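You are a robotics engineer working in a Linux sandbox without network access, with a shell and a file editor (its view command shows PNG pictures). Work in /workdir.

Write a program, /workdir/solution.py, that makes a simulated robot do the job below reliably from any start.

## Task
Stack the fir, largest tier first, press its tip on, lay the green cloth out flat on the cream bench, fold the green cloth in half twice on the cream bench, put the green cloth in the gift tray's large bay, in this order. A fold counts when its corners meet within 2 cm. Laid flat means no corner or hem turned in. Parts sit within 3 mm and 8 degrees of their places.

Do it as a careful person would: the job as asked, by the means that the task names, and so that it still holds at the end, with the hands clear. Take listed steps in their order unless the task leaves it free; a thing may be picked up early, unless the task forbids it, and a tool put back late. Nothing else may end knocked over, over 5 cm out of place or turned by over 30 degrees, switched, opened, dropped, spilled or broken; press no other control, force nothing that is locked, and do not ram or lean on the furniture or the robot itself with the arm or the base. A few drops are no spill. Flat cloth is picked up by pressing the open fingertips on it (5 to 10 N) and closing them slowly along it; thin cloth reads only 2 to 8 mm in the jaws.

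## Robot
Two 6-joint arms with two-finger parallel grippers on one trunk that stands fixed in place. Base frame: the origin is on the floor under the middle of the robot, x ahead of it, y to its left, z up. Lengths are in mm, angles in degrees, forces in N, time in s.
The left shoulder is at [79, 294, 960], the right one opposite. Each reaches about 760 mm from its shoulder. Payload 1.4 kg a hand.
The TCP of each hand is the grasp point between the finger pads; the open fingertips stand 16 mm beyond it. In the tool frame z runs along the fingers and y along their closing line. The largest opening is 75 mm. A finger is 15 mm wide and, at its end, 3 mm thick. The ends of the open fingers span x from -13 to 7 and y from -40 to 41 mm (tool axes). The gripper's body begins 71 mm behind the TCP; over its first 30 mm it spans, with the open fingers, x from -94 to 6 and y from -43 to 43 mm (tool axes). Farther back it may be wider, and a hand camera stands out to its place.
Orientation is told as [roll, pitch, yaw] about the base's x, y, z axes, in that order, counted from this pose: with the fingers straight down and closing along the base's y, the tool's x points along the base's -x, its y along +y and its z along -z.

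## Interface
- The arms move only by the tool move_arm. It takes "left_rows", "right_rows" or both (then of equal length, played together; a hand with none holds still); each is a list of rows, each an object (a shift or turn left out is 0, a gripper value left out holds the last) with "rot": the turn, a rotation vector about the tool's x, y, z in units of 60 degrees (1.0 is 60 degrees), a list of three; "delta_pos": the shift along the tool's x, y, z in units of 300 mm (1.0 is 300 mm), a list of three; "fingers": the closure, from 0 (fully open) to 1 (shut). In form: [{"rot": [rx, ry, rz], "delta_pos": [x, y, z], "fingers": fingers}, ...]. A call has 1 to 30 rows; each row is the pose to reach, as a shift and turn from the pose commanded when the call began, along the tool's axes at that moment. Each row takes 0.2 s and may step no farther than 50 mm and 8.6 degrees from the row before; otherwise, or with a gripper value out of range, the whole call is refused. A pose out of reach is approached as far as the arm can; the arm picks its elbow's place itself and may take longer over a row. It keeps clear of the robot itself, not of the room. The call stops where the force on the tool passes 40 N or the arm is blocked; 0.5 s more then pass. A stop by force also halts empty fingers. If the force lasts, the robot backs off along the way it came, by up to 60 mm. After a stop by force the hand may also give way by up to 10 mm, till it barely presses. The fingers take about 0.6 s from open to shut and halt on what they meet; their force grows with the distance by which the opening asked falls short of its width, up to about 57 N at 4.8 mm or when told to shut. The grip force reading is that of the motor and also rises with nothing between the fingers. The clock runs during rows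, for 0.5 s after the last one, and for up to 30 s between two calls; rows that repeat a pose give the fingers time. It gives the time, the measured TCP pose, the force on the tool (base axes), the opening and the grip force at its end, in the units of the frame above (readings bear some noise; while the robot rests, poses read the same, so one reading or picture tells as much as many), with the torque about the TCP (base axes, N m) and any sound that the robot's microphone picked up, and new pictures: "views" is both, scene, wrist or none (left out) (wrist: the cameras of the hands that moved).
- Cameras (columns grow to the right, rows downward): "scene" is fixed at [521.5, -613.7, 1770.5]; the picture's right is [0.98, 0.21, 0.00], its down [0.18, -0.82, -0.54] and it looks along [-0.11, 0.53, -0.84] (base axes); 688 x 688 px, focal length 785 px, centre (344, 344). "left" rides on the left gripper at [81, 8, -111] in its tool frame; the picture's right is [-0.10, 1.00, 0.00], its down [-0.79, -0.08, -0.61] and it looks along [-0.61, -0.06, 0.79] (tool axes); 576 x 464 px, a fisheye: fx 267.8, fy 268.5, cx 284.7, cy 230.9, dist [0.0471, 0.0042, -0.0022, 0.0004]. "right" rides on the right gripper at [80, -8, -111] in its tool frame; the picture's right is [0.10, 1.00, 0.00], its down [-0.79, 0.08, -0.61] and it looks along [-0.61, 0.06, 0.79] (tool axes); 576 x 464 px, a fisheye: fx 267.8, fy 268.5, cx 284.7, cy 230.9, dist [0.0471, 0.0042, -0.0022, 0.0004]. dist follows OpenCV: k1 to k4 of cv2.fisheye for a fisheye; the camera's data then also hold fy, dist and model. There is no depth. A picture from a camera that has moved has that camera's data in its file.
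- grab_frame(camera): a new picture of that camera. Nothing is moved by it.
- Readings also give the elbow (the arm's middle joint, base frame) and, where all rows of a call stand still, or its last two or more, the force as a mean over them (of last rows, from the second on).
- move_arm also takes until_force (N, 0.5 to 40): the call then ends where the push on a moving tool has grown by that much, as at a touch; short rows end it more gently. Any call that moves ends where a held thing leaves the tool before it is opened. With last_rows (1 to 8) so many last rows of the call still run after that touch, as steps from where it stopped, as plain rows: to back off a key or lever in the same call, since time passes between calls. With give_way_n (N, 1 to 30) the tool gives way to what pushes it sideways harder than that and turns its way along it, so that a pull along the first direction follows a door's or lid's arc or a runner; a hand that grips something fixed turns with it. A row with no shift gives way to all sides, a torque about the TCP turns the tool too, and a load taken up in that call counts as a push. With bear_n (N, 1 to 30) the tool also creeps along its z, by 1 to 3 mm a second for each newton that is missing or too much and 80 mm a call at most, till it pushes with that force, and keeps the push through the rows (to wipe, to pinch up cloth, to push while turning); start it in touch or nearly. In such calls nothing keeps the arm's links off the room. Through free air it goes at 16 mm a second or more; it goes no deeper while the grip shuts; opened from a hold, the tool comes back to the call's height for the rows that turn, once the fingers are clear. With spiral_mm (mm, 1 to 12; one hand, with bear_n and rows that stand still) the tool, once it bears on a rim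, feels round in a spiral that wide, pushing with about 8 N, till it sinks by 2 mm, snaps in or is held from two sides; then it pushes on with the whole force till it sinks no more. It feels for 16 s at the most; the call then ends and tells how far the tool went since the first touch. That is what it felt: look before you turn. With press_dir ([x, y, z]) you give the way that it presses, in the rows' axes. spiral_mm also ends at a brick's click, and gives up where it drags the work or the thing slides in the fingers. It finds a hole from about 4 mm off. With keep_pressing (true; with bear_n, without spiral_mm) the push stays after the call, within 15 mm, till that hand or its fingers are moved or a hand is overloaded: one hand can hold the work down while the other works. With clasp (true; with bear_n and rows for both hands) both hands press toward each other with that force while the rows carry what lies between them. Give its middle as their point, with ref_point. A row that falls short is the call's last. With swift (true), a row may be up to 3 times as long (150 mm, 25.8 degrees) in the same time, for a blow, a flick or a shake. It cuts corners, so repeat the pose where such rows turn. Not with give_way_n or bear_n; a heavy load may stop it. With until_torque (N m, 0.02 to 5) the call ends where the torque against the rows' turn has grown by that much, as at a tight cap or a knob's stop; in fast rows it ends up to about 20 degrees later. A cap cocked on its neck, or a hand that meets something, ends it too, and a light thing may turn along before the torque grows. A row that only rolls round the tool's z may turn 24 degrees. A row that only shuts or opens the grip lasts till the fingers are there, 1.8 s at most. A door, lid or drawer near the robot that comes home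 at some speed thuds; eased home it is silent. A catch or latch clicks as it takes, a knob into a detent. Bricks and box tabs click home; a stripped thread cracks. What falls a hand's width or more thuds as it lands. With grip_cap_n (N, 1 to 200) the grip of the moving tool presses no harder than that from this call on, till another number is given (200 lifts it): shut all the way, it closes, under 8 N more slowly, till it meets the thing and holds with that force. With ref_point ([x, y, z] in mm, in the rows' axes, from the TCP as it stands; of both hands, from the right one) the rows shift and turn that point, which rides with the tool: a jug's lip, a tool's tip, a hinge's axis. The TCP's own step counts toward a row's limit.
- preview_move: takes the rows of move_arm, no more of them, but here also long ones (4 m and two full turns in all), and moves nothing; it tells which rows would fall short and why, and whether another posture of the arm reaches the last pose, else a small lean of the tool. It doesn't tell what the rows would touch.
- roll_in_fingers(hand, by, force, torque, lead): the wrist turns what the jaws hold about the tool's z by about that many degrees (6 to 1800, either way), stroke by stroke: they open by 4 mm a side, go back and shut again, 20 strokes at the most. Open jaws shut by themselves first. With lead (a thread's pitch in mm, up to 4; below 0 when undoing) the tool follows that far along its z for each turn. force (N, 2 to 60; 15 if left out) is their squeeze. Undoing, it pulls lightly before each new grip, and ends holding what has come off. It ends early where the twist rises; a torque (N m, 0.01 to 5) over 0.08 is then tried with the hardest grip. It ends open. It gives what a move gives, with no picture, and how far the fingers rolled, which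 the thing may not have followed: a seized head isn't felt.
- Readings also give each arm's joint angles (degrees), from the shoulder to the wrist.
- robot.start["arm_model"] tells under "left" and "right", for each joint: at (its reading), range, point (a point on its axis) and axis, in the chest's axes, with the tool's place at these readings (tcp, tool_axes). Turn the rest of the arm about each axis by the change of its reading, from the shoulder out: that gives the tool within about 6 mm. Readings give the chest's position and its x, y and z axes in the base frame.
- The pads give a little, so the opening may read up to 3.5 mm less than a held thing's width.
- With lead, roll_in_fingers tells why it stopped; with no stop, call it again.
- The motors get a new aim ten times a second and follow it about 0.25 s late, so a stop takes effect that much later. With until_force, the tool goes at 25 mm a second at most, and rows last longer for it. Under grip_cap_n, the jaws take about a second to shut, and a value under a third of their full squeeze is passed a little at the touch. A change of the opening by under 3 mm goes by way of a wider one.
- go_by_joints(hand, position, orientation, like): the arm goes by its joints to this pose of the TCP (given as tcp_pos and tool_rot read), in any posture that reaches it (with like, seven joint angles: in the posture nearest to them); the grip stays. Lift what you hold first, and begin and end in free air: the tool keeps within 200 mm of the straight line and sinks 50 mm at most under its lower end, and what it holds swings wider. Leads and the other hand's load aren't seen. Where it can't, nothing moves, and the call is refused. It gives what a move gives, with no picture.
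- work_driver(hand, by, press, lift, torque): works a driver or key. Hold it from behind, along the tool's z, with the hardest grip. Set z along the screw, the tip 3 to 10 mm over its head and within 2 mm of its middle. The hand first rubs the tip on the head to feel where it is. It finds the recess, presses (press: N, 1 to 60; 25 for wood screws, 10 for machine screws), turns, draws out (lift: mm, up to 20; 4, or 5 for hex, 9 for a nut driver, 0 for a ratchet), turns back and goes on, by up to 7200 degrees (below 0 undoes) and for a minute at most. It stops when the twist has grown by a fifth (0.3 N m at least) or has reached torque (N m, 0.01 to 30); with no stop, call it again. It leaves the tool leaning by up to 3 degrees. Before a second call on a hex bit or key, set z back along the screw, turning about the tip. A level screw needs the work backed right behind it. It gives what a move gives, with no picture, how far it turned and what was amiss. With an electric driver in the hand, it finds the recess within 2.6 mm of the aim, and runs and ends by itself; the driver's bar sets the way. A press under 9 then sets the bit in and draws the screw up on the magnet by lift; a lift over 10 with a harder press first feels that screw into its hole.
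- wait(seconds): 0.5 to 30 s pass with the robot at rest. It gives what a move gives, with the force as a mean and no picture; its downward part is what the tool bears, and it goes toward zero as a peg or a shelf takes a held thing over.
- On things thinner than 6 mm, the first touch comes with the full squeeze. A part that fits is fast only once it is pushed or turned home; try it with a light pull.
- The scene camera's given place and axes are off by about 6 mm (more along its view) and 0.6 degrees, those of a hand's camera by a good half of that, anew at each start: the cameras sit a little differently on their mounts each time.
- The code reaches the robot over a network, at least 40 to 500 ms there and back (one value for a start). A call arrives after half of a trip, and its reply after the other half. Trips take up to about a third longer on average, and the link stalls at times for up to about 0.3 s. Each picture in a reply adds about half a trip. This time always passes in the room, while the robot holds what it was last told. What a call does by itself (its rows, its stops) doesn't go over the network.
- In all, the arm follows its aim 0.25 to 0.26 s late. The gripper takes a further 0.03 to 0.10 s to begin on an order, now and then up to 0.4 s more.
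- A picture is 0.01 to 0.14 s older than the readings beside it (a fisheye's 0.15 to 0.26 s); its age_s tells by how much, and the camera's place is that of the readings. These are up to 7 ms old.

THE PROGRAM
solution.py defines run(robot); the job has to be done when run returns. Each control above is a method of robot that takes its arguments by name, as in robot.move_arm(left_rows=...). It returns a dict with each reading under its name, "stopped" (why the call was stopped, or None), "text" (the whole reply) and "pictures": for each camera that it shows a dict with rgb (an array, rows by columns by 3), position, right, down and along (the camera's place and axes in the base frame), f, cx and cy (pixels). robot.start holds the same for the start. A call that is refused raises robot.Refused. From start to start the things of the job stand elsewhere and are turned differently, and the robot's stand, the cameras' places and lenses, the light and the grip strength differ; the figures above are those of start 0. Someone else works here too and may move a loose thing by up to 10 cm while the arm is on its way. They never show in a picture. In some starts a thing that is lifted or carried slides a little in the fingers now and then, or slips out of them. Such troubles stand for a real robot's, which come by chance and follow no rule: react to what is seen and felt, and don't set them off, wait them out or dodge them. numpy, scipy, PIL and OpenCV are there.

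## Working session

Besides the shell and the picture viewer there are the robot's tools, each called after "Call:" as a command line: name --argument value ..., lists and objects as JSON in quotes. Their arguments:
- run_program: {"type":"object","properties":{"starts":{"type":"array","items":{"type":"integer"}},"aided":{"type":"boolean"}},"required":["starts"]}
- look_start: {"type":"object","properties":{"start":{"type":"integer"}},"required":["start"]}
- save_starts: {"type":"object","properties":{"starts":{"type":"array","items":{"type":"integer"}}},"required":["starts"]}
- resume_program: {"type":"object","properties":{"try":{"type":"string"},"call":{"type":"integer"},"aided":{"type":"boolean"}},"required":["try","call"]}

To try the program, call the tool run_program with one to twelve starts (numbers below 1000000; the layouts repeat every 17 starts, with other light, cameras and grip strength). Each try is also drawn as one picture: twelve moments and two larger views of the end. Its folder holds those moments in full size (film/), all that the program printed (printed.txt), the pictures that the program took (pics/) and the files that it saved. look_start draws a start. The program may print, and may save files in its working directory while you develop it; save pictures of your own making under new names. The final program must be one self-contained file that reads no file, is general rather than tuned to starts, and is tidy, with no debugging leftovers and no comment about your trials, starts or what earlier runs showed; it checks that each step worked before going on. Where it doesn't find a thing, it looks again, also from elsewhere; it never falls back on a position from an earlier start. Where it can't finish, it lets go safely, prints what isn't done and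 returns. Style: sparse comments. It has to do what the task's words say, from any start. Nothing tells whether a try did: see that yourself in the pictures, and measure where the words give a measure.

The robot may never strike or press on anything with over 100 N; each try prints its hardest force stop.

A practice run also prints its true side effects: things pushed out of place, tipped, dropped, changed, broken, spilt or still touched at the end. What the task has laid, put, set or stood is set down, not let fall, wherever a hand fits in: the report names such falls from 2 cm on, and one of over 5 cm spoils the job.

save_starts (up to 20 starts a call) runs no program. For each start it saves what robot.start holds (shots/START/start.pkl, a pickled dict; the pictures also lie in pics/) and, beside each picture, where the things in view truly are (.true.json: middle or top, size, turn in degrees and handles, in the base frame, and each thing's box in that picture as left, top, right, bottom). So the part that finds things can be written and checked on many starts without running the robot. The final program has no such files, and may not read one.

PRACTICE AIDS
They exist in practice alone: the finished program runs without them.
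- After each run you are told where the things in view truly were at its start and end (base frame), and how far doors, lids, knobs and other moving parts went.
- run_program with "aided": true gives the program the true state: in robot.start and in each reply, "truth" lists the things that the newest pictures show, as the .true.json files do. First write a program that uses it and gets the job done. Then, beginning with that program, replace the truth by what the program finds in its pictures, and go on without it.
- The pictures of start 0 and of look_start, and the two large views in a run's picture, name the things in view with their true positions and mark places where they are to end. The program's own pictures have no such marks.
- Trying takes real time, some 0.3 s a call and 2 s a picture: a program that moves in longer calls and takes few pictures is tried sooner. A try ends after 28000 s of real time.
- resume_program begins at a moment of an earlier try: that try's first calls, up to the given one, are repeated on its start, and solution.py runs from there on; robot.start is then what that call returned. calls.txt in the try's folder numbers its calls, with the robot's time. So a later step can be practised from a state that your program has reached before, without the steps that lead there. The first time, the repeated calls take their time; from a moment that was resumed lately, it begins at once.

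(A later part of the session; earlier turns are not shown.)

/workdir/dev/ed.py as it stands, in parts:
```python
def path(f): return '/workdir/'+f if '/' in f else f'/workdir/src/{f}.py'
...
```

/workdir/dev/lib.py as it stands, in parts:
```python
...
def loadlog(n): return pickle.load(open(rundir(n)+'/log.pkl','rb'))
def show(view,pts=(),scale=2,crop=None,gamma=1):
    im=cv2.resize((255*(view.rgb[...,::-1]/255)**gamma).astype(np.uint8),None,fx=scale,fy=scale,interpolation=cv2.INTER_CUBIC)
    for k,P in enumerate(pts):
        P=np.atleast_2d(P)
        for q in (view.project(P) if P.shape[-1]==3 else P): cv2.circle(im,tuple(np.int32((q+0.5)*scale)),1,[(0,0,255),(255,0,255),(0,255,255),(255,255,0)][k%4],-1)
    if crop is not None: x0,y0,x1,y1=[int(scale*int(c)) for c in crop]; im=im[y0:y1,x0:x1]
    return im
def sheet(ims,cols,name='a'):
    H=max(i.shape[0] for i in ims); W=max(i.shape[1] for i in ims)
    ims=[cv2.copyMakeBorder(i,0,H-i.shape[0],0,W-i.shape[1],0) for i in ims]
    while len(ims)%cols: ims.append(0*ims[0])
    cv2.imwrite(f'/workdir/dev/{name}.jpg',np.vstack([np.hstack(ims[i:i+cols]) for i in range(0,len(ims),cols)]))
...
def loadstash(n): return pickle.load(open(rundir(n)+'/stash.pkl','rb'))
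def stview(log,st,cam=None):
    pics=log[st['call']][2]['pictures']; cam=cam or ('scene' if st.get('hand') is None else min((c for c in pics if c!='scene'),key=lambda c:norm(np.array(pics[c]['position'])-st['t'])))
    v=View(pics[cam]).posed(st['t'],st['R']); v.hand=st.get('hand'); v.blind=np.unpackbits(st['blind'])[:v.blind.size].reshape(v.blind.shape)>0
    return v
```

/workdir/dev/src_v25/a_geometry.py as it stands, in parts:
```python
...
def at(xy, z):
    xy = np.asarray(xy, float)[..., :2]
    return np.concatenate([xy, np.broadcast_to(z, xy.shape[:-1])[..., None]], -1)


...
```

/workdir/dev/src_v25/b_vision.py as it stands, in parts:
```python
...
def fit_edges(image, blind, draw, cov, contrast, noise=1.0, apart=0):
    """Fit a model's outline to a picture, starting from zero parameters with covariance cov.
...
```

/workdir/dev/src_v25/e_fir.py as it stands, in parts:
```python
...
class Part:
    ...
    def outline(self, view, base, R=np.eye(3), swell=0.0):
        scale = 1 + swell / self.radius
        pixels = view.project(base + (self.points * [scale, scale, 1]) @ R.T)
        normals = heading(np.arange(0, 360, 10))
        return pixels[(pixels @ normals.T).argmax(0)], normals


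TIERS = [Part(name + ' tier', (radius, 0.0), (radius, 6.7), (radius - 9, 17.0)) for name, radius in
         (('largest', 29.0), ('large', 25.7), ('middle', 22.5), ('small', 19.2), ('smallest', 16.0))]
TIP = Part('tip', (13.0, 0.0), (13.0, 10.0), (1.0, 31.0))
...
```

```bash
cd /workdir; cat src/h_cloth.py
```

```text
# --------------------------------------------------------------- the cloth

NEAREST = 214.0  # the least x at which the fingers clear the robot's platform
OVERHANG = 29.0
NIP_OFF_EDGE = 8.0
NIP_OFF_HEM = 50.0
CREASE_BITE = 18.0
CREASE_SLANT = 12.0  # with more, the hand's camera would brush the fir


class Cloth:
    """Flattens the cloth, folds it twice and lays it into the tray."""

    def __init__(self, cell):
        self.cell = cell
        self.size, self.height = CLOTH_SIZE, 1.0
        self.sheet = self.doubted = None

    def note(self, views, expected):
        """Take the cloth's shape from some views. Returns the points of its outline where it is hidden, or None."""
        outline = find_outline(views, self.cell.bench, BENCH_Z + self.height)
        if outline is None:
            return None
        beyond = at(outline + 5 * outward_normals(outline), BENCH_Z + self.height)
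        hidden = np.all([view.sample(view.blind, beyond) for view in views], 0)
        self.sheet = Sheet(outline, ~hidden & self.cell.on_bench(outline, 3 + self.height), self.size, expected)
        seen(self, views[-1]); say('hidden', hidden.sum())  #dev
        return outline[hidden]

    def look(self, expected=None):
        """Find the cloth with the scene camera or, once it is thick, from straight above. The hands look at what stays hidden."""
        cell = self.cell
        points = cell.bench_points() if expected is None else at(
            place(expected, grid(-self.size / 2 - 45, self.size / 2 + 60, 30).reshape(-1, 2)), BENCH_Z)
        views = [cell.peer(expected) if self.height > 5 else cell.overlook(points)]
        hidden = self.note(views, expected)
        for spot in place(cell.bench, [[-50, 250], [-50, 0], [0, -280]]):
            if hidden is not None and len(hidden) < min(10 * self.height, 22):
                return
            views.append(cell.peer(spot if hidden is None else hidden[cdist(hidden, hidden).sum(1).argmin()]))
            say('NOTE peer')  #dev
            hidden = self.note(views, expected)
        if hidden is None:
            raise Failed('the cloth was not found')

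    def still_there(self, view):
        """Whether a hand's view has the cloth where it was. A doubt that a fresh look did not bear out is dropped."""
        middle = self.sheet.frame[:2]
        if self.sheet.shows_in(view) or self.doubted is not None and norm(middle - self.doubted) < 6:
            return True
        self.doubted = middle
        return False

    def has_room(self, frame, size, margin):
        """Whether a flat sheet would lie on the bench, clear of the tray."""
        hems = place(frame, sides(box(size), 40, 0)[0])
        return self.cell.on_bench(hems, margin).all() and self.cell.off_tray(hems).min() > margin + 18

    def places(self, ideal, middle, size):
        """A few frames near an ideal one from which a sheet, its middle so far along, has room."""
        shifts = np.array([[x, y, yaw] for x in range(-40, 101, 10) for y in range(-120, 201, 20) for yaw in (-12, 0, 12)], float)
        found = []
        for frame in ideal + shifts[np.argsort(norm(shifts * [1, 0.5, 3]))]:
            if all(norm((frame - other) * [1, 0.6, 2.5]) > 28 for other in found) and self.has_room(ahead(frame, middle), size, 20):
                found.append(frame)
        return found[:10]

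    def flatten(self):
        self.cell.note_tray(self.cell.overlook(self.cell.bench_points()))
        self.look()
        before, stretched = np.inf, 0
        for attempt in range(12):
            depth, normal = self.sheet.flap()
            lack = np.tile(self.size, 2) - self.sheet.hems
            if depth < 14 + 2 * np.clip(attempt - 2, 0, 4):
                if lack.max() < 10 + 6 * stretched and (self.size - self.sheet.measured).max() < 12:
                    return
                if stretched < 2 and self.stretch(np.roll(self.sheet.corners, -lack.argmax(), 0)[:2], lack.max()):
                    stretched += 1
                    continue
                # A hem is turned in or pleated. Of the two that it may be, the farther one was not draped last.
                normal = heading(wrap(self.sheet.frame[2] + 90 * lack.argmax(), 180))
            if attempt < 11:
                step('d')  #dev
                self.drape(normal, shake=depth > max(0.6 * before, 40) and normal[0] < -0.6)
            before = depth
        raise Failed('the cloth does not lie flat')

    def stretch(self, corners, lack):
        """Pull a rucked hem taut by its corners. Tells whether the hands reach them."""
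        spots = self.sheet.spots(13, 3)
        pins = spots[cdist(corners, spots).argmin(1)]
        ways = finger_ways(self.cell, np.linspace(pins, pins + (lack / 2 + 7) * unit(pins - pins.mean(0)), 4, axis=1))
        say('NOTE', 'stretch%d' % lack, bool(ways))  #dev
        if ways:
            self.tow(ways, [self.sheet.frame] * 4, 5)
        return bool(ways)

    def drape(self, normal, shake):
        """Let one side hang over the near edge, held by two fingers, so that it falls open, and draw it up again."""
        cell = self.cell
        edge = cell.bench[0] - BENCH_SIZE[0] / 2
        nearest = NEAREST + max(0, *(hand.bias[0] - 3 for hand in cell.hands))
        yaw = wrap(bearing(-normal))
        yaw -= np.clip(yaw, -12, 12)
        for attempt, offset in enumerate((0, 0, -30, 30, 0, -60)):
            frame, size, corners = self.sheet.facing(yaw)
            spots, yaw = self.sheet.spots(24, 5), frame[2]
            pins = spots[cdist(corners[1:3], spots).argmin(1)]
            hold = np.array([*pins.mean(0), yaw + wrap(bearing(pins[1] - pins[0]) - 90 - yaw)])
            front, side = local(frame, hold)
            spread = np.clip(size[1] + 9 - norm(corners[2] - corners[1]), 6, 20) * unit(pins - hold[:2]) / 2
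            ways = None
            for y in (125, 150, 100, 175, 70) if abs(hold[2]) < 20 + 3 * attempt else ():
                frames = stages(hold, np.array([max(edge + 22, nearest + 4 * max(attempt - 1, 0)), y + side, 0.0]),
                                np.array([max(edge + 20, 255) + size[0] / 2 + front, y + side, hold[2] - yaw]))
                ways = finger_ways(cell, carried(pins, frames) + np.linspace(0, spread, len(frames), axis=1))
                say('drape', hold, y, spread[0], bool(ways))  #dev
                if ways:
                    break
            if not ways:
                yaw += self.shift(hold, np.array([edge - local(hold, self.sheet.outline)[:, 0].min() + 5, 125 + offset + side, 0.0]))
            elif self.tow(ways, frames, 10, frames[:, 0].argmin(), shake):
                return
        raise Failed('the hands cannot take hold of the cloth')

    def shift(self, frame, goal):
        """Slide the cloth under a finger or two, so that a frame on it comes nearer to a goal. Returns the turn made."""
        cell, sheet = self.cell, self.sheet
        mass, ring = sheet.spots(0, 30), sheet.outline - 28 * outward_normals(sheet.outline)
        spots = sheet.spots(22, 8)
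        spots = spots[np.unique(cdist(np.vstack([sheet.corners, ring[::35]]), spots).argmin(1))]
        start = np.array([*mass.mean(0), frame[2]])
        end = np.array([*place(goal, local(frame, start)), goal[2]])
        most = np.clip(end[2] - start[2], -95, 95)
        for count, share, swing in ((2, most / (end[2] - start[2] + 1e-9) if abs(most) > 10 else 1, most), (2, 1, most / 2), (1, 1, 0)):
            frames = stages(start, start + [*share * (end - start)[:2], swing])
            tracks = [track for track in carried(spots, frames) if cell.on_bench(track, 15).all() and track[:, 0].min() > NEAREST]
            moved = carried(mass, frames)
            options = sorted((option for option in itertools.combinations(tracks, count) if count == 1 or norm(option[0][0] - option[1][0]) > 130),
                             key=lambda option: strain(moved, option))
            for option in options[:40]:
                ways = finger_ways(cell, option)
                if ways:
                    say('shift', frames[0], frames[-1], [local(sheet.frame, t[0]) for t in option], 'strain', round(strain(moved, option)), round(strain(moved, options[0])))  #dev
                    return swing * self.tow(ways, frames, 7)
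        raise Failed('the cloth is out of reach')

    def tow(self, ways, frames, force, halt=0, shake=False):
        """Move the cloth through some frames under the shut fingers, and look at it. Tells whether it was there."""
        expected = self.sheet.frame
        there = self.approach({hand: (*way[0], 0) for hand, way in ways.items()})
        if there:
            reached = frames[self.slide(ways, force, halt, shake)]
            self.leave(ways)
            expected = np.array([*place(reached, local(frames[0], expected)), expected[2] + reached[2] - frames[0][2]])
        self.look(expected)
        return there

    def slide(self, ways, force, halt, shake):
        """Bear on the cloth along some ways, with a halt or a shake at one pose. Returns the index of the pose reached."""
        aims = self.cell.press({hand: way[0] for hand, way in ways.items()}, force)
        offsets = {hand: aims[hand][0] - way[0][0] for hand, way in ways.items()}
        last = min(map(len, ways.values())) - 1
        for k, end in itertools.pairwise([*range(0, halt, 3), *range(halt, last, 3), last]):
            if shake and k == halt:
                say('NOTE shake')  #dev
                self.cell.drive({hand: [(hand.aim[0] + [x, 0, 0], hand.aim[1], 0) for x in [70, 70, 0, 0] * 3 + [0] * 4]
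                                 for hand in ways}, swift=True)
            legs = {hand: way[k:end + 1] for hand, way in ways.items()}
            go = self.cell.follow if end < last else self.proceed
            if not go({hand: [hand.pushing(p + offsets[hand], R, force, unit(p - q)) for (q, _), (p, R) in zip(leg, leg[1:])]
                       for hand, leg in legs.items()}, step=15, rest=2):
                # Cloth that hangs over the edge would fall if let go, so a finger that has dug in only eases off.
                offsets = {hand: (offset[2] + 2 * (hand.force[2] > force)) * UP for hand, offset in offsets.items()}
                say('NOTE jam')  #dev
                continue
            lags = {hand: leg[-1][0] - hand.pose[0] for hand, leg in legs.items() if offsets[hand][2] < HOVER}
            say('   lags', list(lags.values()))  #dev
            for hand, lag in lags.items():
                # Too much push does no harm, too little loses the cloth. A finger that has lost it drags on the bench.
                lack = 0.35 * (force - hand.force[2]) + 0.3 * (lag[2] + offsets[hand][2])
                level = offsets[hand] + 0.5 * (lag - np.mean(list(lags.values()), 0) * (len(lags) - 1))
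                offsets[hand] = at(np.clip(level, -12, 12), offsets[hand][2] - np.clip(lack, -0.3 if hand.force[2] < force + 10 else -1.5, 2.5))
            if len(lags) > 1 and end != halt and max(map(norm, lags.values())) > 24:
                offsets[max(lags, key=lambda hand: norm(lags[hand]))] = HOVER * UP
        return np.argmin(sum(norm([p for p, _ in way] - hand.pose[0]) for hand, way in ways.items()))

    def fold_hanging(self):
        """Lift the cloth by the line of the crease, so that the halves hang together, and lay it on its side."""
        force = 9
        for _ in range(7):
            frame, (length, width), corners = self.sheet.facing(0)
            folded, ends = np.array([length / 2, width]), corners.reshape(2, 2, 2).mean(1)
            start = np.array([*ends.mean(0), bearing(ends[1] - ends[0]) - 90])
            goals = self.places(np.array([360, frame[1], 0]), length / 4 - 10, folded)
            plan = length < width and plan_hoist(self.cell, along(*ends[::-1], 999, 22), start, goals, length / 2 - 15)
            if not plan:
                goal = self.places(np.array([420, 0, 0]), 0, sorted(self.size))[0]
                self.shift(frame, goal + [0, 0, np.copysign(90, frame[2]) * (length > width)])
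            elif self.pinch(plan[0], force):
                crease = self.carry(*plan[1])
                self.size, self.height = folded, 3.0
                self.look(ahead([*crease, 0], length / 4 - 10))
                return self.check_fold()
            else:
                force = min(force + 1, 13)
                self.look(self.sheet.frame)
            if self.sheet.flap()[0] > 25 or (np.tile(self.size, 2) - self.sheet.hems).max() > 13:
                self.flatten()
        raise Failed('the hands cannot take hold of the cloth')

    def check_fold(self):
        """Layers that are askew or fall short show as an outline of the wrong size or with a corner missing."""
        say('NOTE', 'chk%+d%+d,%d' % (*(self.sheet.measured - self.size), self.sheet.flap()[0]))  #dev
        if np.abs(self.sheet.measured - self.size).max() > 28 or self.sheet.flap()[0] > 40:
            raise Failed('the corners of the fold do not meet')
        self.size = self.sheet.size = self.sheet.measured

    def off_edge(self, point):
        """How far a point is beyond the bench's left edge."""
        return local(self.cell.bench, point)[1] - BENCH_SIZE[1] / 2

    def edge_grip(self, spot, yaw):
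        """Position, slope and slant for the left hand where a line from a spot crosses the left edge, or None."""
        cell = self.cell
        p = at(spot + (self.off_edge(spot) - NIP_OFF_EDGE) * heading(yaw), BENCH_Z + 1)
        for slope, slant in itertools.product((20, 26, 32), (45, 52, 38)):
            R = bite(-90, slope, slant)
            balls = hand_balls(p, R, 60)
            if (all(slack('left', *cell.left.as_read(q, R)) > 3 and cell.clearance(cell.left, q, R, 60, alone=True) > 3
                    for q in (p, p + 30 * UP, at(p - 55 * R[:, 2], p[2])))
                    and block_gap(balls[norm(balls[:, :3] - p) > 45], (cell.bench, BENCH_SIZE, 0, BENCH_Z)) > 2):
                return p, slope, slant
        return None

    def push(self, finger, goal):
        """Slide and turn the cloth under one finger, from one frame to another."""
        frames = stages(finger, (finger + 3 * goal) / 4, goal)
        ways = finger_ways(self.cell, [frames[:, :2]], frames[:, 2] - finger[2])
        say('push', finger, goal, bool(ways))  #dev
        if not ways:
            raise Failed('the cloth is out of reach')
        return self.tow(ways, frames, 5)

    def clamp(self, hand, tip, R, least):
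        """Bring the upper finger down on the lower one, which stays at a point. Tells whether flat layers are held."""
        self.proceed({hand: [jaw_pose(tip, R, gap) for gap in np.linspace(hand.gap, 0, int(hand.gap / 5) + 1)[1:]]}, rest=3)
        say('PINCH', [hand.width]); wrist(self.cell, hand, 'in')  #dev
        return least < hand.width < 6

    def nip(self, p, R):
        """Scoop up what hangs over the edge with the left hand's lower finger, and clamp it."""
        cell, hand = self.cell, self.cell.left

        def way(*places):
            return [jaw_pose(p - at(out * unit(R[:2, 2]), -rise), R, 60) for out, rise in places]

        cell.travel(hand, *way((45, 40))[0], views='wrist')
        view = cell.glance(hand)
        stash(cell, 'edge', view)  #dev
        if not self.still_there(view):
            return False
        cell.follow({hand: way((62, 0), (55, -33), (3, -33))}, step=14, rest=1)
        cell.follow({hand: way((4, -20), (10, -9), (10, 1), (0, 1))}, step=7, rest=1)
        wrist(cell, hand, 'in')  #dev
        if self.clamp(hand, p + 2 * UP, R, 1.5):
            return True
        cell.follow({hand: way((0, 1), (3, -33), (55, -33), (55, 50))}, step=7)
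        return False

    def take_end(self):
        """Slide the strip's left end out over the bench's edge and take both its layers."""
        for attempt in range(12):
            frame, _, corners = self.sheet.facing(-90)
            hem, across = unit(corners[3] - corners[2]), -NIP_OFF_HEM * perp(heading(frame[2]))
            if self.off_edge(corners[3]) < -5 or not attempt:
                length = norm(corners[3] - corners[2])
            spot = corners[2] + length * hem + across
            grip, short = self.edge_grip(spot, frame[2]), OVERHANG - self.off_edge(spot)
            say('edge', spot, frame, length, round(short), grip)  #dev
            if abs(frame[2] + 90) > 10 or not grip:
                self.shift(frame, np.array([440, min(frame[1], 150), -90]))
            elif abs(short) > 3 + attempt / 4:
                # A long tow straightens the strip, so it is measured again before its end goes out of sight.
                finger = ahead(frame, max(OVERHANG, OVERHANG - short) + 22 - length / 2)
                self.push(finger, finger + [0, short - OVERHANG - 14 if short > 75 else short + np.sign(short), 0])
            elif self.nip(grip[0], bite(-90, *grip[1:])):
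                return *grip, norm(grip[0][:2] - spot)
            else:
                self.look(self.sheet.frame)
        raise Failed('the cloth cannot be taken at the edge')

    def fold_over(self):
        """Take the strip's left end and lay it on its right end."""
        hand = self.cell.left
        p, slope, slant, inward = self.take_end()
        frame, size, corners = self.sheet.facing(-90)
        yaw = frame[2]
        # Steeper jaws take a deeper bite.
        q = at(place([*corners[2], yaw], [(20 - slope) / 2 - inward, -NIP_OFF_HEM - 2]), p[2])
        forward, span = unit(q - p), norm(q - p)
        say('grip', inward, -50, q)  #dev
        knots = [(p + 0.13 * span * forward + 0.15 * span * UP, slope + 20), ((p + q) / 2 + 0.42 * span * UP, 90)]
        knots += [(q + a * forward + b * UP, angle) for a, b, angle in ((-27, 75, 130), (-5, 45, 140), (0, 14, 145))]
        way = [(spot, bite(yaw, angle, slant - 90 - yaw)) for spot, angle in knots]
        self.proceed({hand: way}, step=10, rest=2)
        q, R = way[-1]
        wrist(self.cell, hand, 'down')  #dev
        self.let_go(hand, [(q + a * forward + b * UP, R) for a, b in ((0, 4), (20, 6), (42, 10), (50, 70))], 16)
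        self.size, self.height = size * [0.5, 1] - [5, 0], 9.0
        self.look(ahead([*corners[1:3].mean(0), yaw], -self.size[0] / 2))
        self.check_fold()

    def let_go(self, hand, way, gap):
        """Open the jaws a little and draw them out from under the cloth."""
        self.proceed({hand: [(*pose, gap) for pose in tilted_way(hand, way)]}, step=10)

    def swing_round(self, frame, goals):
        """Draw the packet round to one of some goals under a finger, set where the bench's friction does not twist it."""
        mass, spots = self.sheet.spots(0, 15), self.sheet.spots(26, 8)
        crushing = np.maximum(45 - self.size[0] / 2 - local(frame, spots)[:, 0], 0)
        options = []
        for goal in goals:
            frames = arc(frame, goal)
            drag = unit(carried(mass, frames[:2])[:, 1] - mass)
            torque = np.abs(dot(mass - spots[:, None], perp(drag)).mean(1))
            cost = torque + crushing - 0.2 * (spots - mass.mean(0)) @ unit(drag.mean(0)) + 0.1 * norm(goal - goals.mean(0))
            options.append((cost.min(), spots[cost.argmin()], frames))
        for cost, spot, frames in sorted(options, key=lambda option: option[0]):
            ways = finger_ways(self.cell, [carried(spot, frames)], frames[:, 2] - frame[2])
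            if ways:
                say('swing', frame, frames[-1], local(frame, spot), round(cost), [h.side for h in ways])  #dev
                return (frames[-1, 2] - frame[2]) * self.tow(ways, frames, 5)
        raise Failed('the cloth is out of reach')

    @staticmethod
    def crease_way(nose, slope):
        """The right hand before the bulge, under it, lifting it, and shut on it."""
        entry, rise = max(slope, 28), max(35 - slope, 5)
        return [jaw_pose(at(ahead(nose, s), BENCH_Z + z), bite(nose[2], angle, CREASE_SLANT, 90), gap) for s, z, angle, gap in
                ((-16, 3, entry, 55), (CREASE_BITE, 3, entry, 55), (CREASE_BITE, rise, slope, 55), (CREASE_BITE, rise, slope, 0))]

    def take_crease(self, nose, slope):
        """Lift the bulge of the second crease on the right hand's lower finger, and clamp it."""
        cell, hand = self.cell, self.cell.right
        way = self.crease_way(nose, slope)
        if not self.approach({hand: way[0]}):
            return False
        offset = (cell.press({hand: way[0][:2]}, 2)[hand][0] - way[0][0]) * UP
        before, under, lifted, shut = ((p + offset, R, gap) for p, R, gap in way)
        self.proceed({hand: [before, before, under, under, under, lifted]}, step=3, swing=3)
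        if self.clamp(hand, *shut[:2], 1.1):
            return True
        cell.follow({hand: [lifted, under, before, (before[0] + HOVER * UP, before[1])]}, step=7)
        return False

    def haul(self, nose, slope, bay):
        """Draw the packet low over the rim, so that it never hangs, and let go of it on the bay's floor."""
        hand = self.cell.right
        start, aside = local(bay, hand.pose[0])
        rim, end = BAY_SIZE / 2, CREASE_BITE - self.size[0] / 2 - 9
        way = []
        for s in np.linspace(start, end, 21)[1:]:
            share = np.interp(s, [rim, start], [0, 1])
            z = np.interp(s, [end, end + 40, rim - 50, rim + 30, start - 30, start], [23, 41, 52, 52, 25, 18])
            way.append((at(place(bay, [s, share ** 2 * (aside + 24) - 24]), BENCH_Z + z),
                        bite(bay[2] + share * (nose[2] - bay[2]), np.interp(s, [end, end + 60, start - 120, start], [66, 60, 50, slope]), CREASE_SLANT, 90)))
        way = tilted_way(hand, way)
        self.proceed({hand: way}, step=12, rest=2)
        self.let_go(hand, [(at(ahead(bay, end - back), BENCH_Z + z), way[-1][1]) for back, z in ((0, 24), (13, 40), (25, 63), (30, 100))], 24)

    def pack(self):
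        """Turn the packet's second crease toward the tray, take it there and draw it into the large bay."""
        cell = self.cell
        bay, yaw, slope = np.array([*place(cell.tray, BAY_CENTRE), cell.tray[2] + 90]), -90.0, 17.0
        yaw, slope = VAR.get('pack', (yaw, slope))  #dev
        for _ in range(10):
            say('NOTE', 'bay%d' % np.abs(local(bay, self.sheet.outline)).max())  #dev
            if np.abs(local(bay, self.sheet.outline)).max() < BAY_SIZE / 2 + 7:
                return self.check_fold()
            frame, _, corners = self.sheet.facing(yaw)
            # Toward the first crease the bulge's inner loop lies close to its outer one.
            nose, yaw = at(corners[[0, 3]].mean(0) - 20 * perp(heading(frame[2])), frame[2]), frame[2]
            distance, aside = local(bay, nose)
            say('nose', nose, distance, aside)  #dev
            if distance < 30:
                self.push(ahead(nose, 45), at(place(bay, [40 - self.size[0] / 2, -24]), bay[2]))
            elif not (abs(yaw - bay[2]) < 20 and distance > 190 and abs(aside + 20) < 70
                      and all(cell.right.reaches(*pose[:2]) and cell.clearance(cell.right, *pose, alone=True) > 8 for pose in self.crease_way(nose, slope))):
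                halfway = abs(yaw - bay[2]) > 110
                spots = place(bay, grid([405, -50], [470 + 40 * halfway, 31], 20).reshape(-1, 2))
                yaw += self.swing_round(frame, at(spots, bay[2] + halfway * (yaw - bay[2]) / 2))
            elif self.take_crease(nose, slope):
                self.haul(nose, slope, bay)
                self.look(bay)
            else:
                # Steeper jaws reach farther over the bulge, but draw its upper layers along.
                slope = min(slope + 8, 60)
                self.look(self.sheet.frame)
        raise Failed('the cloth is not in the bay')

    def approach(self, poses):
        """Bring the hands over some poses (position, rotation, gap). Tells whether they see the cloth where it was."""
        cell = self.cell
        cell.make_way(cell.other(next(iter(poses))))
        for hand, (p, R, gap) in poses.items():
            cell.warm_up(hand)
            if not cell.travel(hand, p + HOVER * UP, R, gap, views='wrist'):
                return False
            view = cell.glance(hand)
            stash(cell, 'hover', view, outline=self.sheet.outline, gripper=np.packbits(view.gripper))  #dev
            if not self.still_there(view):
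                return False
        return True

    def leave(self, hands):
        self.cell.follow({hand: tilted_way(hand, [(at(hand.pose[0], BENCH_Z + z), hand.pose[1]) for z in (5, 20, 35, 50)])[1:]
                          for hand in hands}, step=16)

    def pinch(self, poses, force):
        """Gather a ridge of cloth in each hand."""
        if not self.approach({hand: (*pose, PINCH_GAP) for hand, pose in poses.items()}):
            return False
        aims = self.cell.press(poses, force)
        # Unless both fingertips bear alike, one drags the cloth along and the ridge forms off the middle.
        for _ in range(5):
            torques = {hand: hand.torque @ R[:, 0] for hand, (_, R) in aims.items()}
            say('   torques', np.array(list(torques.values())) * 100)  #dev
            if max(map(abs, torques.values())) < 0.08:
                break
            aims = {hand: (p, R @ turn([2.5 * torques[hand], 0, 0])) for hand, (p, R) in aims.items()}
            self.cell.follow({hand: [hand.pushing(*pose, force)] for hand, pose in aims.items()}, rest=2)
        # The hands draw apart a little, so that the ridge between them forms taut and straight.
        middle = np.mean([p for p, _ in poses.values()], 0)
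        self.proceed({hand: [(*hand.pushing(p + 3 * t * unit(p - middle), R, force), (1 - t) * PINCH_GAP) for t in np.arange(1, 9) / 8]
                      for hand, (p, R) in aims.items()}, rest=1)
        say('PINCH', [hand.width for hand in poses])  #dev
        if all(hand.width > HELD_WIDTH for hand in poses):
            return True
        self.proceed({hand: [(p + 5 * UP, R), (p + 5 * UP, R, 25)] for hand, (p, R) in poses.items()}, rest=1)
        self.leave(poses)
        return False

    def proceed(self, ways, **options):
        """Follow some ways, going on after a stop or two. Tells whether the hands got to their ends."""
        for _ in range(3):
            if self.cell.follow(ways, **options):
                return True
            done = np.argmin(np.sum([[norm(p - hand.pose[0]) + sum(abs(g - hand.width) for g in gap) for p, _, *gap in way]
                                     for hand, way in ways.items()], 0))
            ways = {hand: way[min(done + 1, len(way) - 1):] for hand, way in ways.items()}
        return False

    def carry(self, up, down, away):
        """Hoist the pinched cloth, lay it down and let go. Returns where its crease lies."""
        self.proceed(up, step=24, rest=4)
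        snap(self, 'top')  #dev
        self.proceed(down, step=16, rest=1)
        snap(self, 'landed')  #dev
        ends = {hand: way[-1] for hand, way in down.items()}
        self.proceed({hand: [(p + (2 + 8 * abs(R[2, 1])) * UP, R, 16)] for hand, (p, R) in ends.items()}, rest=2)
        self.proceed(away, step=10)
        return np.mean([p[:2] for p, _ in ends.values()], 0)
```

```bash
cd /workdir; cat dev/lib.py; cat dev/xlib.py | head -120; ls runs/068_start238 | head -40; grep -n "held\|post top\|miss" runs/068_start238/say.txt | head -50
```

```text
import glob,pickle,json,sys,time
for _f in sorted(glob.glob(__import__('os').environ.get('SRC','/workdir/src')+'/[a-y]_*.py')): exec(compile(open(_f).read(),_f,'exec'))
np.set_printoptions(precision=1, suppress=True, linewidth=200)
def load(s):
    d=pickle.load(open(f'/workdir/shots/{s}/start.pkl','rb'))
    t={o['name']:o for o in json.load(open(f'/workdir/shots/{s}/pics/000_scene.true.json'))['things']}
    return d,t
def rundir(n): n=str(n).split(':'); return glob.glob(f'/workdir/runs/{int(n[0]):03d}_*'+(f'start{n[1]}' if n[1:] else ''))[0]
def loadlog(n): return pickle.load(open(rundir(n)+'/log.pkl','rb'))
def show(view,pts=(),scale=2,crop=None,gamma=1):
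    im=cv2.resize((255*(view.rgb[...,::-1]/255)**gamma).astype(np.uint8),None,fx=scale,fy=scale,interpolation=cv2.INTER_CUBIC)
    for k,P in enumerate(pts):
        P=np.atleast_2d(P)
        for q in (view.project(P) if P.shape[-1]==3 else P): cv2.circle(im,tuple(np.int32((q+0.5)*scale)),1,[(0,0,255),(255,0,255),(0,255,255),(255,255,0)][k%4],-1)
    if crop is not None: x0,y0,x1,y1=[int(scale*int(c)) for c in crop]; im=im[y0:y1,x0:x1]
    return im
def sheet(ims,cols,name='a'):
    H=max(i.shape[0] for i in ims); W=max(i.shape[1] for i in ims)
    ims=[cv2.copyMakeBorder(i,0,H-i.shape[0],0,W-i.shape[1],0) for i in ims]
    while len(ims)%cols: ims.append(0*ims[0])
    cv2.imwrite(f'/workdir/dev/{name}.jpg',np.vstack([np.hstack(ims[i:i+cols]) for i in range(0,len(ims),cols)]))
def trueview(s,pic=None):
    d,t=load(s); v=View(pic or d['pictures']['scene']); b=np.array([*t['cream bench']['top'][:2],0]); g=np.array([*t['gift tray']['centre'][:2],0])
    P,B=room_edges(b,g,local(g,v.t))
    def draw(x): w=v.moved(x,v.t); return w.project(P),w.normals(P,B)
    x,_,m=fit_edges(v.grey,v.blind,draw,np.diag(np.square([10,10,10,.5,.5,.5])),25)
    return v.moved(x,v.t)
VERB=[0]
def say(*a):
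    if VERB[0]: print(*a)
def stash(*a,**k): pass
def step(*a): say(*a)
def trace(*a): pass
def loadstash(n): return pickle.load(open(rundir(n)+'/stash.pkl','rb'))
def stview(log,st,cam=None):
    pics=log[st['call']][2]['pictures']; cam=cam or ('scene' if st.get('hand') is None else min((c for c in pics if c!='scene'),key=lambda c:norm(np.array(pics[c]['position'])-st['t'])))
    v=View(pics[cam]).posed(st['t'],st['R']); v.hand=st.get('hand'); v.blind=np.unpackbits(st['blind'])[:v.blind.size].reshape(v.blind.shape)>0
    return v

CAMS = {0: [521.5, -613.7, 1770.5], 1: [372.6, -1211.0, 1659.7], 2: [624.9, -1571.3, 1806.6], 3: [464.9, -1012.9, 1949.3], 4: [541.3, 654.4, 1662.6], 5: [495.0, 741.3, 1519.6], 6: [213.9, -777.4, 1666.1], 7: [552.3, 870.9, 1549.3], 8: [58.1, 837.9, 1484.3], 9: [291.2, -887.2, 1470.5], 10: [572.0, 682.7, 1718.8], 11: [458.2, -754.1, 1652.9], 12: [675.0, 655.3, 1686.7], 13: [506.8, 692.4, 1680.7], 14: [335.0, -895.3, 1414.1], 15: [661.9, -830.5, 1424.7], 16: [613.0, 672.9, 1626.8], 22: [85.1, -712.2, 1690.9], 39: [486.9, -1230.2, 1707.0], 56: [-91.2, -1307.6, 2136.5], 73: [-97.4, -837.8, 1449.9], 90: [569.4, -1301.0, 1577.3], 107: [-257.2, -1306.9, 2057.9], 124: [-84.1, -1197.5, 1610.6], 141: [-38.8, -874.2, 1444.6], 158: [-80.6, -831.1, 1473.8], 175: [273.8, -999.3, 1409.9], 192: [446.2, -939.5, 1515.1]}
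def start_no(robot):
    return min(CAMS, key=lambda s: norm(np.array(CAMS[s]) - robot.start['pictures']['scene']['position']))
def setup(robot, hands=('left', 'right')):
    cell = Cell(robot); cell.learn_room()
    g = robot.truth['gift tray']; tg = np.array([*g['centre'][:2], 0]); cell.W = lambda p: place(cell.tray, local(tg, p))
    cell.post = cell.W(np.array(tg[:2]) + [-115, 50])
    for h in hands: cell.warm_up(getattr(cell, h))
    return cell
def look(cell, tag, aside=True):
    if aside: view = cell.overlook(cell.bench_points())
    else:
        cell.reply = {'pictures': {}}; view = View(cell.picture('scene')).posed(cell.camera.t, cell.camera.R)
    t = cell.robot.truth['green cloth']; P = cell.W(t['own_corners'])
    say('LOOK', tag, np.round(at(P, np.array(t['own_corners'])[:, 2])).astype(int).tolist(), t['lies_open'], t['top_z']); stash(cell, tag, view, corners=P)
    return P
def on_cloth(xy, z, R):
    return at(xy, z + 1) - lowest_corner(R) * [0.6 * (abs(R[2, 0]) > 0.05)] * [1, 1, 0] - lowest_corner(R) * UP, R
def jaws(cell, hand, stations, prefer=0):
    best = -1e9, None
    for flip in (90, -90):
        for lean in range(-25, 41, 5):
            poses = [on_cloth(xy, z, attitude(b + flip, lean)) for xy, z, b in stations]
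            spare = min(slack(hand.side, *hand.as_read(*pose)) for pose in poses)
            room = min(cell.clearance(hand, *pose, 75, alone=True) for pose in poses)
            merit = 0.4 * min(spare, 12) + 5 * min(spare, 0) + min(room, 15) - 0.15 * abs(lean - prefer)
            if merit > best[0]: best = merit, [R for _, R in poses], flip, lean, spare, room
    say('jaws', hand.side, best[2:])
    return best[1]
def hover(cell, hand, xy, R, gap=75):
    cell.travel(hand, *on_cloth(xy, BENCH_Z + 55, R), gap, views='wrist')
    stash(cell, 'hover', cell.glance(hand))
def pinch(cell, spots, gap, force, rows=6, shift=None):
    cell.follow({h: [(*on_cloth(xy, BENCH_Z + 35, R), gap)] for h, (xy, R) in spots.items()})
    aims = cell.press({h: on_cloth(xy, BENCH_Z, R) for h, (xy, R) in spots.items()}, force)
    cell.follow({h: [(*h.pushing(p + (0 if shift is None else t * at(shift[h], 0.)), R, force), gap * (1 - t)) for t in np.linspace(0, 1, rows + 1)[1:]] for h, (p, R) in aims.items()}, rest=1)
    say('PINCH', [h.width for h in spots])
def wrist(cell, hand, tag):
    view = hand.eye(cell.picture(hand.side)); view.hand = hand.pose; stash(cell, tag, view)
VAR = dict(y0=20, drapes=4, turn=20, most=95, gap=50, taut=0, reach=50, arc=0.42, over=29, less=6, mid=90, open=16,
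           land=[(-25, 75, 130), (8, 45, 140), (0, 14, 145)], draw=[(0, 4), (20, 6), (42, 10), (50, 70)],
           corner=45, depth=42, lean=-8, side=0, end=0)
def snap(C, tag):
    cell = C.cell; cell.reply = {'pictures': {}}; view = View(cell.picture('scene')).posed(cell.camera.t, cell.camera.R)
    t = cell.robot.truth.get('green cloth'); say('SNAP', tag, t and np.int32(t['own_corners']).tolist())
    stash(cell, tag, view, raw=np.mean([h.pose[0] for h in cell.hands if h.gap < 1] or [cell.right.pose[0]], 0), half=max(C.size) * .5 + 90)
def seen(cloth, view, tag='look'):
    cell = cloth.cell; t = cell.robot.truth.get('green cloth'); S = cloth.sheet; kw = {}
    say('SHEET', S.frame, [round(S.flap()[0])], np.round(norm(S.corners - np.roll(S.corners, -1, 0))), 'area', round(area(S.outline) / np.prod(S.size), 3))
    if t and 'gift tray' in cell.robot.truth:
        tg = np.array([*cell.robot.truth['gift tray']['centre'][:2], 0]); T = np.array(t['own_corners']); kw['corners'] = P = place(cell.tray, local(tg, T))
        say('TRUE', np.round(at(P, T[:, 2])).astype(int).tolist(), t['lies_open'], t['top_z'])
    if view.lens is not None: tag = 'close'
    stash(cell, tag, view, centre=S.frame[:2], polys=[S.corners], half=max(S.size) * 0.5 + 80, **kw)
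def peek(cloth, hand, tag):
    if VAR.get('peek'): wrist(cloth.cell, hand, tag)
def variant(C, name, *values):
    import zlib
    v = values[zlib.crc32((name + str(np.round(C.cell.robot.start['pictures']['scene']['position']))).encode()) // 7 % len(values)]
    say('NOTE', f'{name[:3]}={v}'); return v
def true_part(cell, part):
    t = cell.robot.truth.get('fir tip' if part is TIP else part.name.replace(' tier', ' fir tier'))
    if not t: return None
    tg = np.array([*cell.robot.truth['gift tray']['centre'][:2], 0])
    return at(place(cell.tray, local(tg, t['centre'])), t['centre'][2]), t['tilt']
calls.txt
film
film.png
log.pkl
pics
printed.txt
say.txt
solution.py
stash.pkl
33:   held [-4.2 -0. 2.7] [2.2 2.8 1.2] 0.86
34:   post top [305.4 -177.6] from [303.4 -181.8] 0.3 1.0 -0.17
44:NOTE miss
48:   held [-4.2 -0. 2.7] [2.3 2.9 1.3] 0.92
49:   post top [305.2 -178.9] from [305.4 -177.6] 0.3 1.0 -0.19
57:NOTE miss
61:   held [-4.2 -0. 2.7] [2.2 2.9 1.3] 0.86
62:   post top [304.8 -179.4] from [305.2 -178.9] 0.3 1.0 -0.27
77:NOTE miss
81:   held [-4.2 -0. 2.7] [2.2 3. 1.3] 0.94
82:   post top [304.6 -180.5] from [304.8 -179.4] 0.3 1.0 -0.18
90:NOTE miss
94:   held [-4.2 -0. 2.7] [2.3 3. 1.3] 0.86
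95:   post top [303.6 -181.4] from [304.6 -180.5] 0.3 1.0 -0.22
103:NOTE miss
131:   held [-5.6 -0. 2.3] [1. 0.9 1. ] 0.89
132:   post top [303.4 -181.8] from [303.6 -181.4] 0.3 1.0 -0.19
146:NOTE miss
150:   held [-5.6 -0. 2.3] [1. 0.9 1. ] 0.83
151:   post top [303. -182.3] from [303.4 -181.8] 0.3 1.0 -0.2
159:NOTE miss
163:   held [-5.6 -0. 2.3] [0.9 0.9 1. ] 0.81
164:   post top [302.9 -183.3] from [303. -182.3] 0.3 1.0 -0.12
176:NOTE miss
180:   held [-5.6 -0. 2.3] [1. 1. 1.] 0.81
181:   post top [302.6 -183.8] from [302.9 -183.3] 0.3 1.0 -0.05
193:NOTE miss
197:   held [-5.6 -0. 2.3] [1. 1. 1.1] 0.89
198:   post top [302.2 -185. ] from [302.6 -183.8] 0.3 1.0 -0.25
228:   held [-4.3 -0. 3.3] [0.2 -0.5 0.7] 0.94
229:   post top [302.3 -185.9] from [302.2 -185. ] 0.3 1.0 -0.09
264:   held [-3.9 -0. 3.5] [0.1 0.4 0.3] 0.94
265:   post top [302.5 -187.2] from [302.3 -185.9] 0.3 1.0 -0.07
330:   held [-4.6 -0. 3.2] [-0.3 -0.2 0.1] 1.0
331:   post top [302.8 -188. ] from [302.5 -187.2] 0.3 1.0 -0.25
358:   held [-4.6 -0. 3.2] [-0.4 0.4 -0.1] 1.0
359:   post top [303.3 -188.5] from [302.8 -188. ] 0.3 1.0 -0.06
384:   held [-4.5 -0. 3.2] [-0.5 -0.8 -0.3] 0.86
385:   post top [303. -188.3] from [303.3 -188.5] 0.3 1.0 -0.26
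```

```bash
cd /workdir; cat src/b_vision.py
```

```text
# ------------------------------------------------------------------ vision

class View:
    """A picture with its camera."""

    def __init__(self, picture):
        self.rgb = np.asarray(picture['rgb'], np.float32)
        self.t = np.array(picture['position'], float)
        self.R = Rotation.from_matrix([picture[k] for k in ('right', 'down', 'along')]).as_matrix().T
        self.f = np.array([picture['f'], picture.get('fy', picture['f'])])
        self.c = np.array([picture['cx'], picture['cy']])
        self.lens = picture.get('dist') if picture.get('model') == 'fisheye' else None
        soft = cv2.GaussianBlur(self.rgb, (0, 0), 0.7)
        self.red, self.grey = 2 * soft[..., 0] - soft[..., 1], soft.mean(2)
        tint = (soft[..., 1] + 1) / (soft[..., 0] + 1)
        pale = (self.grey >= np.percentile(self.grey, 70)) & (np.abs(tint - 0.98) < 0.09)
        balanced = soft[..., 0] * (np.median(tint[pale]) if pale.any() else 1)
        self.green = (soft[..., 1] - balanced) / (soft[..., 1] + balanced + 20)
        self.blind = np.ones(self.grey.shape, bool)
        self.blind[2:-2, 2:-2] = False
        if self.lens is not None:
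            v, u = np.indices(self.grey.shape)
            self.blind |= np.hypot(u - self.c[0], v - self.c[1]) > 1.07 * self.f[0]

    def posed(self, t, R):
        view = copy.copy(self)
        view.t, view.R = t, R
        return view

    def moved(self, twist, pivot):
        R = turn(twist[3:6])
        return self.posed(pivot + twist[:3] + R @ (self.t - pivot), R @ self.R)

    def bend(self, angle):
        return angle * (1 + sum(k * angle ** (2 * i + 2) for i, k in enumerate(self.lens)))

    def project(self, points):
        q = (np.asarray(points, float) - self.t) @ self.R
        if self.lens is None:
            return self.c + self.f * q[..., :2] / np.maximum(q[..., 2:], 1)
        angle = np.minimum(np.arctan2(norm(q[..., :2]), q[..., 2]), 1.6)
        return self.c + self.f * unit(q[..., :2]) * self.bend(angle)[..., None]

    def rays(self, pixels):
        q = (np.asarray(pixels, float) - self.c) / self.f
        if self.lens is not None:
            angles = np.linspace(0, 1.5, 300)
            q = unit(q) * np.tan(np.interp(norm(q), self.bend(angles), angles))[..., None]
        return unit(at(q, 1.0)) @ self.R.T

    def cast(self, pixels, z):
        rays = self.rays(pixels)
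        return (self.t + rays * ((z - self.t[2]) / np.minimum(rays[..., 2:], -1e-3)))[..., :2]

    def sample(self, image, points):
        return pick(image, self.project(points))

    def normals(self, points, inward):
        """Picture normals of level edges, toward the side that inward names."""
        pixels = self.project(points)
        n = perp(unit(self.project(points + at(perp(inward), 0.0)) - pixels))
        return n * np.sign(((self.project(points + at(inward, 0.0)) - pixels) * n).sum(1))[:, None]


def pick(image, pixels):
    where = [pixels[..., 1], pixels[..., 0]]
    if image.dtype == bool:
        return map_coordinates(image.view(np.uint8), where, order=0, mode='nearest') > 0
    return map_coordinates(image, where, order=1, mode='nearest')


def grid(low, high, step):
    return np.stack(np.meshgrid(*(np.arange(a, b, step) for a, b in zip(low, high)), indexing='ij'), -1)


def scan_edges(image, blind, pixels, normals, reach, contrast, apart):
    """Rising edges along each normal, with no far stronger one so many pixels apart: their offsets and weights from 0 to 1."""
    s = np.arange(-np.ceil(reach + apart) - 2, np.ceil(reach + apart) + 2.1, 0.5)
    line = pixels[:, None] + s[:, None] * normals[:, None]
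    profile = sum(pick(image, line + k * perp(normals)[:, None]) for k in (-1, 0, 1)) / 3
    hidden = pick(blind, line)
    rise = profile[:, 4:] - profile[:, :-4]
    a, b, c = rise[:, :-2], rise[:, 1:-1], rise[:, 2:]
    peak = (b >= a) & (b > c) & (b > contrast / 3) & ~hidden[:, :-6] & ~hidden[:, 6:]
    peak &= b > 0.75 * maximum_filter1d(b, 4 * apart + 1)
    offsets = s[3:-3] + 0.25 * np.clip((a - c) / np.minimum(a - 2 * b + c, -1e-9), -1, 1)
    return offsets, peak * np.minimum(b / contrast, 1)


def fit_edges(image, blind, draw, cov, contrast, noise=1.0, apart=0):
    """Fit a model's outline to a picture, starting from zero parameters with covariance cov.

    draw(x) gives the outline's pixels and its normals toward the brighter side.
    Returns x, the information that the picture gave, and which points were matched.
    """
    def linearise(x):
        pixels, normals = draw(x)
        steps = [((draw(x + e)[0] - pixels) * normals).sum(1) for e in np.eye(len(x)) * 0.05]
        return pixels, normals, np.array(steps).T / 0.05

    rng = np.random.default_rng(0)
    prior = np.linalg.inv(cov)
    x, spread = np.zeros(len(cov)), 1.5 * cov
    for _ in range(12):
        pixels, normals, J = linearise(x)
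        shown = ~pick(blind, pixels)
        if shown.sum() < 4:
            return x, np.zeros_like(cov), np.zeros(len(pixels), bool)
        width = np.median(np.sqrt(((J @ spread) * J).sum(1))[shown])
        if width < 0.8:
            break
        offsets, weights = scan_edges(image, blind, pixels, normals, min(4 * width + 3, 80), contrast, apart)
        blur = max(2.0, 0.8 * width)
        score = cv2.GaussianBlur(weights, (2 * int(3 * blur) + 1, 1), blur) * blur * 2.5
        score = np.pad(np.minimum(score, 1), ((0, 0), (1, 1)))
        tries = rng.multivariate_normal(np.zeros(len(x)), spread, 1500)
        index = np.clip(np.rint(2 * tries @ J.T).astype(int) + score.shape[1] // 2, 0, score.shape[1] - 1)
        merit = score[np.arange(len(J)), index].sum(1) - 0.15 * (((x + tries) @ prior) * (x + tries)).sum(1)
        best = tries[np.argsort(merit)[-60:]]
        x, spread = x + best.mean(0), 0.9 * np.atleast_2d(np.cov(best.T)) + 0.12 * spread
    for reach in (3.0, 2.0, 1.5, 1.2):
        pixels, normals, J = linearise(x)
        offsets, weights = scan_edges(image, blind, pixels, normals, 1.5 * reach, contrast, apart)
        weights = weights * np.exp(-(offsets / reach) ** 2)
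        rows, nearest = np.arange(len(J)), weights.argmax(1)
        offset, weight = offsets[rows, nearest], weights[rows, nearest]
        info = J.T @ (J * weight[:, None]) / noise ** 2
        x = x + np.linalg.solve(info + prior, J.T @ (weight * offset) / noise ** 2 - prior @ x)
    return x, info, weight > 0.2


def tray_walls(step):
    """Points on the middle of the tray's walls and divider, with their normals."""
    points, normals = sides(box(TRAY_SIZE - 6), step, 10)
    x = BAY_CENTRE[0] - BAY_SIZE / 2 - 3
    divider = along([x, -BAY_SIZE / 2], [x, BAY_SIZE / 2], step, 8)
    return np.vstack([points, divider]), np.vstack([normals, np.tile([1.0, 0.0], (len(divider), 1))])


def bench_edges(bench, eye):
    """Points on the slab's edges that an eye (given in the bench's frame) sees, with the directions toward their brighter side."""
    points, inward = sides(box(BENCH_SIZE), 16, 10)
    lower = np.flatnonzero(dot(points - eye, inward) > 200)[::2]
    points, inward = place(bench, points), place([0, 0, bench[2]], inward)
    return np.vstack([at(points, BENCH_Z), at(points[lower], BENCH_Z - BENCH_SLAB)]), np.vstack([inward, inward[lower]])


def tray_edges(tray, eye):
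    """The same for those edges of the tray's rim that face the eye."""
    walls, normals = tray_walls(10)
    normals = normals * np.where(dot(walls - eye, normals) > 0, 1, -1)[:, None]
    return at(place(tray, walls - 3 * normals), TRAY_RIM_Z), place([0, 0, tray[2]], normals)


def tray_foot(tray, eye):
    """The same for the lower edges of its outer walls, which from close by could be taken for the rim."""
    points, inward = sides(box(TRAY_SIZE - 1.3), 10, 10)
    facing = dot(points - eye, inward) > 15
    return at(place(tray, points[facing]), BENCH_Z), place([0, 0, tray[2]], -inward[facing])


def room_edges(view, bench, tray):
    """A function that gives, for frames near these, the edges of bench and tray that face a view."""
    bench_eye, tray_eye = local(bench, view.t), local(tray, view.t)
    points = local(tray, bench_edges(bench, bench_eye)[0])
    over = points + (tray_eye - points) * (TRAY_RIM_Z - BENCH_Z) / (view.t[2] - BENCH_Z)
    clear = (np.abs(over) > TRAY_SIZE / 2 + 15).any(1)
    return lambda bench, tray: [np.vstack([a[clear], b]) for a, b in zip(bench_edges(bench, bench_eye), tray_edges(tray, tray_eye))]


def search_outline(view, points, bright, z, yaws, bench=None):
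    """The planar frames at which an outline, brighter toward its normals, fits best; on the bench, if given."""
    step, low = 2.0, np.array([0.0, -800.0])
    room = at(grid(low, [1100, 800], step), z)
    plan = cv2.GaussianBlur(np.log(view.sample(view.grey, room) + 15), (0, 0), 0.8)
    usable = ~view.sample(view.blind, room)
    if bench is not None:
        usable &= (np.abs(local(bench, room)) < BENCH_SIZE / 2 + 60).all(-1)
    slope = np.stack(np.gradient(plan), -1) * usable[..., None]
    slope = (slope / (norm(slope)[..., None] + 0.04)).astype(np.float32)
    found, frames = [], []
    for yaw in yaws:
        cells = np.rint(place([0, 0, yaw], points) / step).astype(int)
        corner = cells.min(0)
        pattern = np.zeros((*(cells.max(0) - corner + 1), 2), np.float32)
        pattern[tuple((cells - corner).T)] = place([0, 0, yaw], bright)
        scores = cv2.matchTemplate(slope, pattern, cv2.TM_CCORR)
        for _ in range(4):
            _, score, _, spot = cv2.minMaxLoc(scores)
            found.append((score, *(low + (np.array(spot[::-1]) - corner) * step), yaw))
            cv2.circle(scores, spot, 12, 0, -1)
    for _, *frame in sorted(found, reverse=True):
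        if all(norm(other[:2] - frame[:2]) > 24 for other in frames):
            frames.append(np.array(frame))
    return frames[:4]


def find_tray(view, bench):
    """The tray's frame in a view whose pose is known, or None."""
    def fit(tray):
        def draw(x):
            edge, bright = tray_edges(tray + x, local(tray, view.t))
            return view.project(edge), view.normals(edge, bright)

        x, _, matched = fit_edges(view.grey, view.blind, draw, np.diag([9.0, 9.0, 0.6]), 25)
        return matched.mean(), 1 - pick(view.blind, draw(x)[0]).mean(), tray + x

    walls, normals = tray_walls(3)
    trays = search_outline(view, np.vstack([walls - 3 * normals, walls + 3 * normals]),
                           np.vstack([normals, -normals]), TRAY_RIM_Z, np.arange(-30, 30.1, 1.5), bench)
    matched, shown, tray = max(map(fit, trays), key=lambda option: option[0])
    say('   tray fit', round(matched, 2), round(shown, 2))  #dev
    return tray if matched > max(0.5, 0.75 * shown) else None


def fit_room(view, frames, edges, cov):
    """Fit a camera's pose and some frames to their edges. Returns the matched and the shown share, the view and the frames."""
    def draw(x):
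        trial = view.moved(x, view.t)
        edge, bright = edges(*(frames + x[6:].reshape(-1, 3)))
        return trial.project(edge), trial.normals(edge, bright)

    x, _, matched = fit_edges(np.sqrt(view.grey), view.blind, draw, cov, 1.1, apart=5)
    return matched.mean(), 1 - pick(view.blind, draw(x)[0]).mean(), view.moved(x, view.t), *(frames + x[6:].reshape(-1, 3))


def find_room(view):
    """The scene camera's corrected pose and the frames of the bench and the tray, or None."""
    def doubts(frames, points, spread):
        """The covariance of camera and frames, given that some points already lie within a few pixels of their places."""
        def pixels(x):
            return view.moved(x, view.t).project(points(*(frames + x[6:].reshape(-1, 3)))).ravel()

        cov = np.diag(np.square([7, 7, 7, 0.5, 0.5, 0.5] + [12, 12, 0.7] * len(frames)))
        cov[:3, :3] += 15 ** 2 * np.outer(view.R[:, 2], view.R[:, 2])
        J = np.array([pixels(e) - pixels(0 * e) for e in np.eye(len(cov))]).T / spread
        return np.linalg.inv(np.linalg.inv(cov) + 2 * J.T @ J / len(J))

    def fit_bench(bench, spread):
        return fit_room(view, [bench], lambda frame: bench_edges(frame, local(bench, view.t)),
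                        doubts([bench], lambda frame: at(frame, BENCH_Z), spread))

    points, inward = sides(box(BENCH_SIZE), 4, 10)
    benches = search_outline(view, np.vstack([points + k * inward for k in range(-8, 9, 2)]),
                             np.tile(inward, (9, 1)), BENCH_Z, np.arange(-10, 10.1, 1.0))
    fits = [fit_bench(bench, spread) for bench in benches for spread in (2, 4, 7)]
    say('   room fits', [(round(f[0], 2), round(f[1], 2)) for f in fits])  #dev
    for matched, shown, view, bench in sorted(fits, key=lambda fit: fit[1] - 2 * fit[0])[:4]:
        tray = find_tray(view, bench) if matched > max(0.25, 0.7 * shown) else None
        if tray is not None:
            fits = [fit_room(view, [bench, tray], room_edges(view, bench, tray),
                             doubts([bench, tray], lambda _, frame: at(frame, BENCH_Z), spread)) for spread in (0.5, 1, 1.5, 2, 3)]
            say('   joint', [round(f[0], 2) for f in fits])  #dev
            return max(fits, key=lambda fit: fit[0])[2:]
    return None
```

```bash
cd /workdir; cat > dev/t44.py <<'EOF'
import sys; sys.path.insert(0,'dev')
from lib import *
ims=[]
for r,ks in (('68:238',(0,5,9,10,11)),('68:240',(0,)),('68:239',(4,5,7))):
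    log=loadlog(r); S=[s for s in loadstash(r) if s['tag']=='sight']
    for k in ks:
        s=S[k]; v=stview(log,s); part=[p for p in TIERS+[TIP] if p.name==s['part']][0]
        (p,R),(base,axes)=v.hand,s['held']
        draw=lambda x: part.outline(v,p+R@base+at(x,0.0),R@axes,x[2])
        x,_,m=fit_edges(v.red,v.blind,draw,np.diag([6.,6.,.3]),12,noise=.5)
        px=draw(x)[0]; c=px.mean(0)
        ims.append(show(v,[px[m],px[~m]] if (~m).any() else [px],3,(c[0]-85,c[1]-85,c[0]+85,c[1]+85)))
        print(r,k,x)
sheet(ims,3)
EOF
python dev/t44.py
```

```text
68:238 0 [2.2 2.8 1.2]
68:238 5 [1.  0.9 1. ]
68:238 9 [1.  1.  1.1]
68:238 10 [ 0.2 -0.5  0.7]
68:238 11 [0.1 0.4 0.3]
68:240 0 [-0.6 -0.4  0.8]
68:239 4 [-0.3  0.2  0.2]
68:239 5 [-0.2  0.2  0.2]
68:239 7 [-0.3  0.2  0.2]
```

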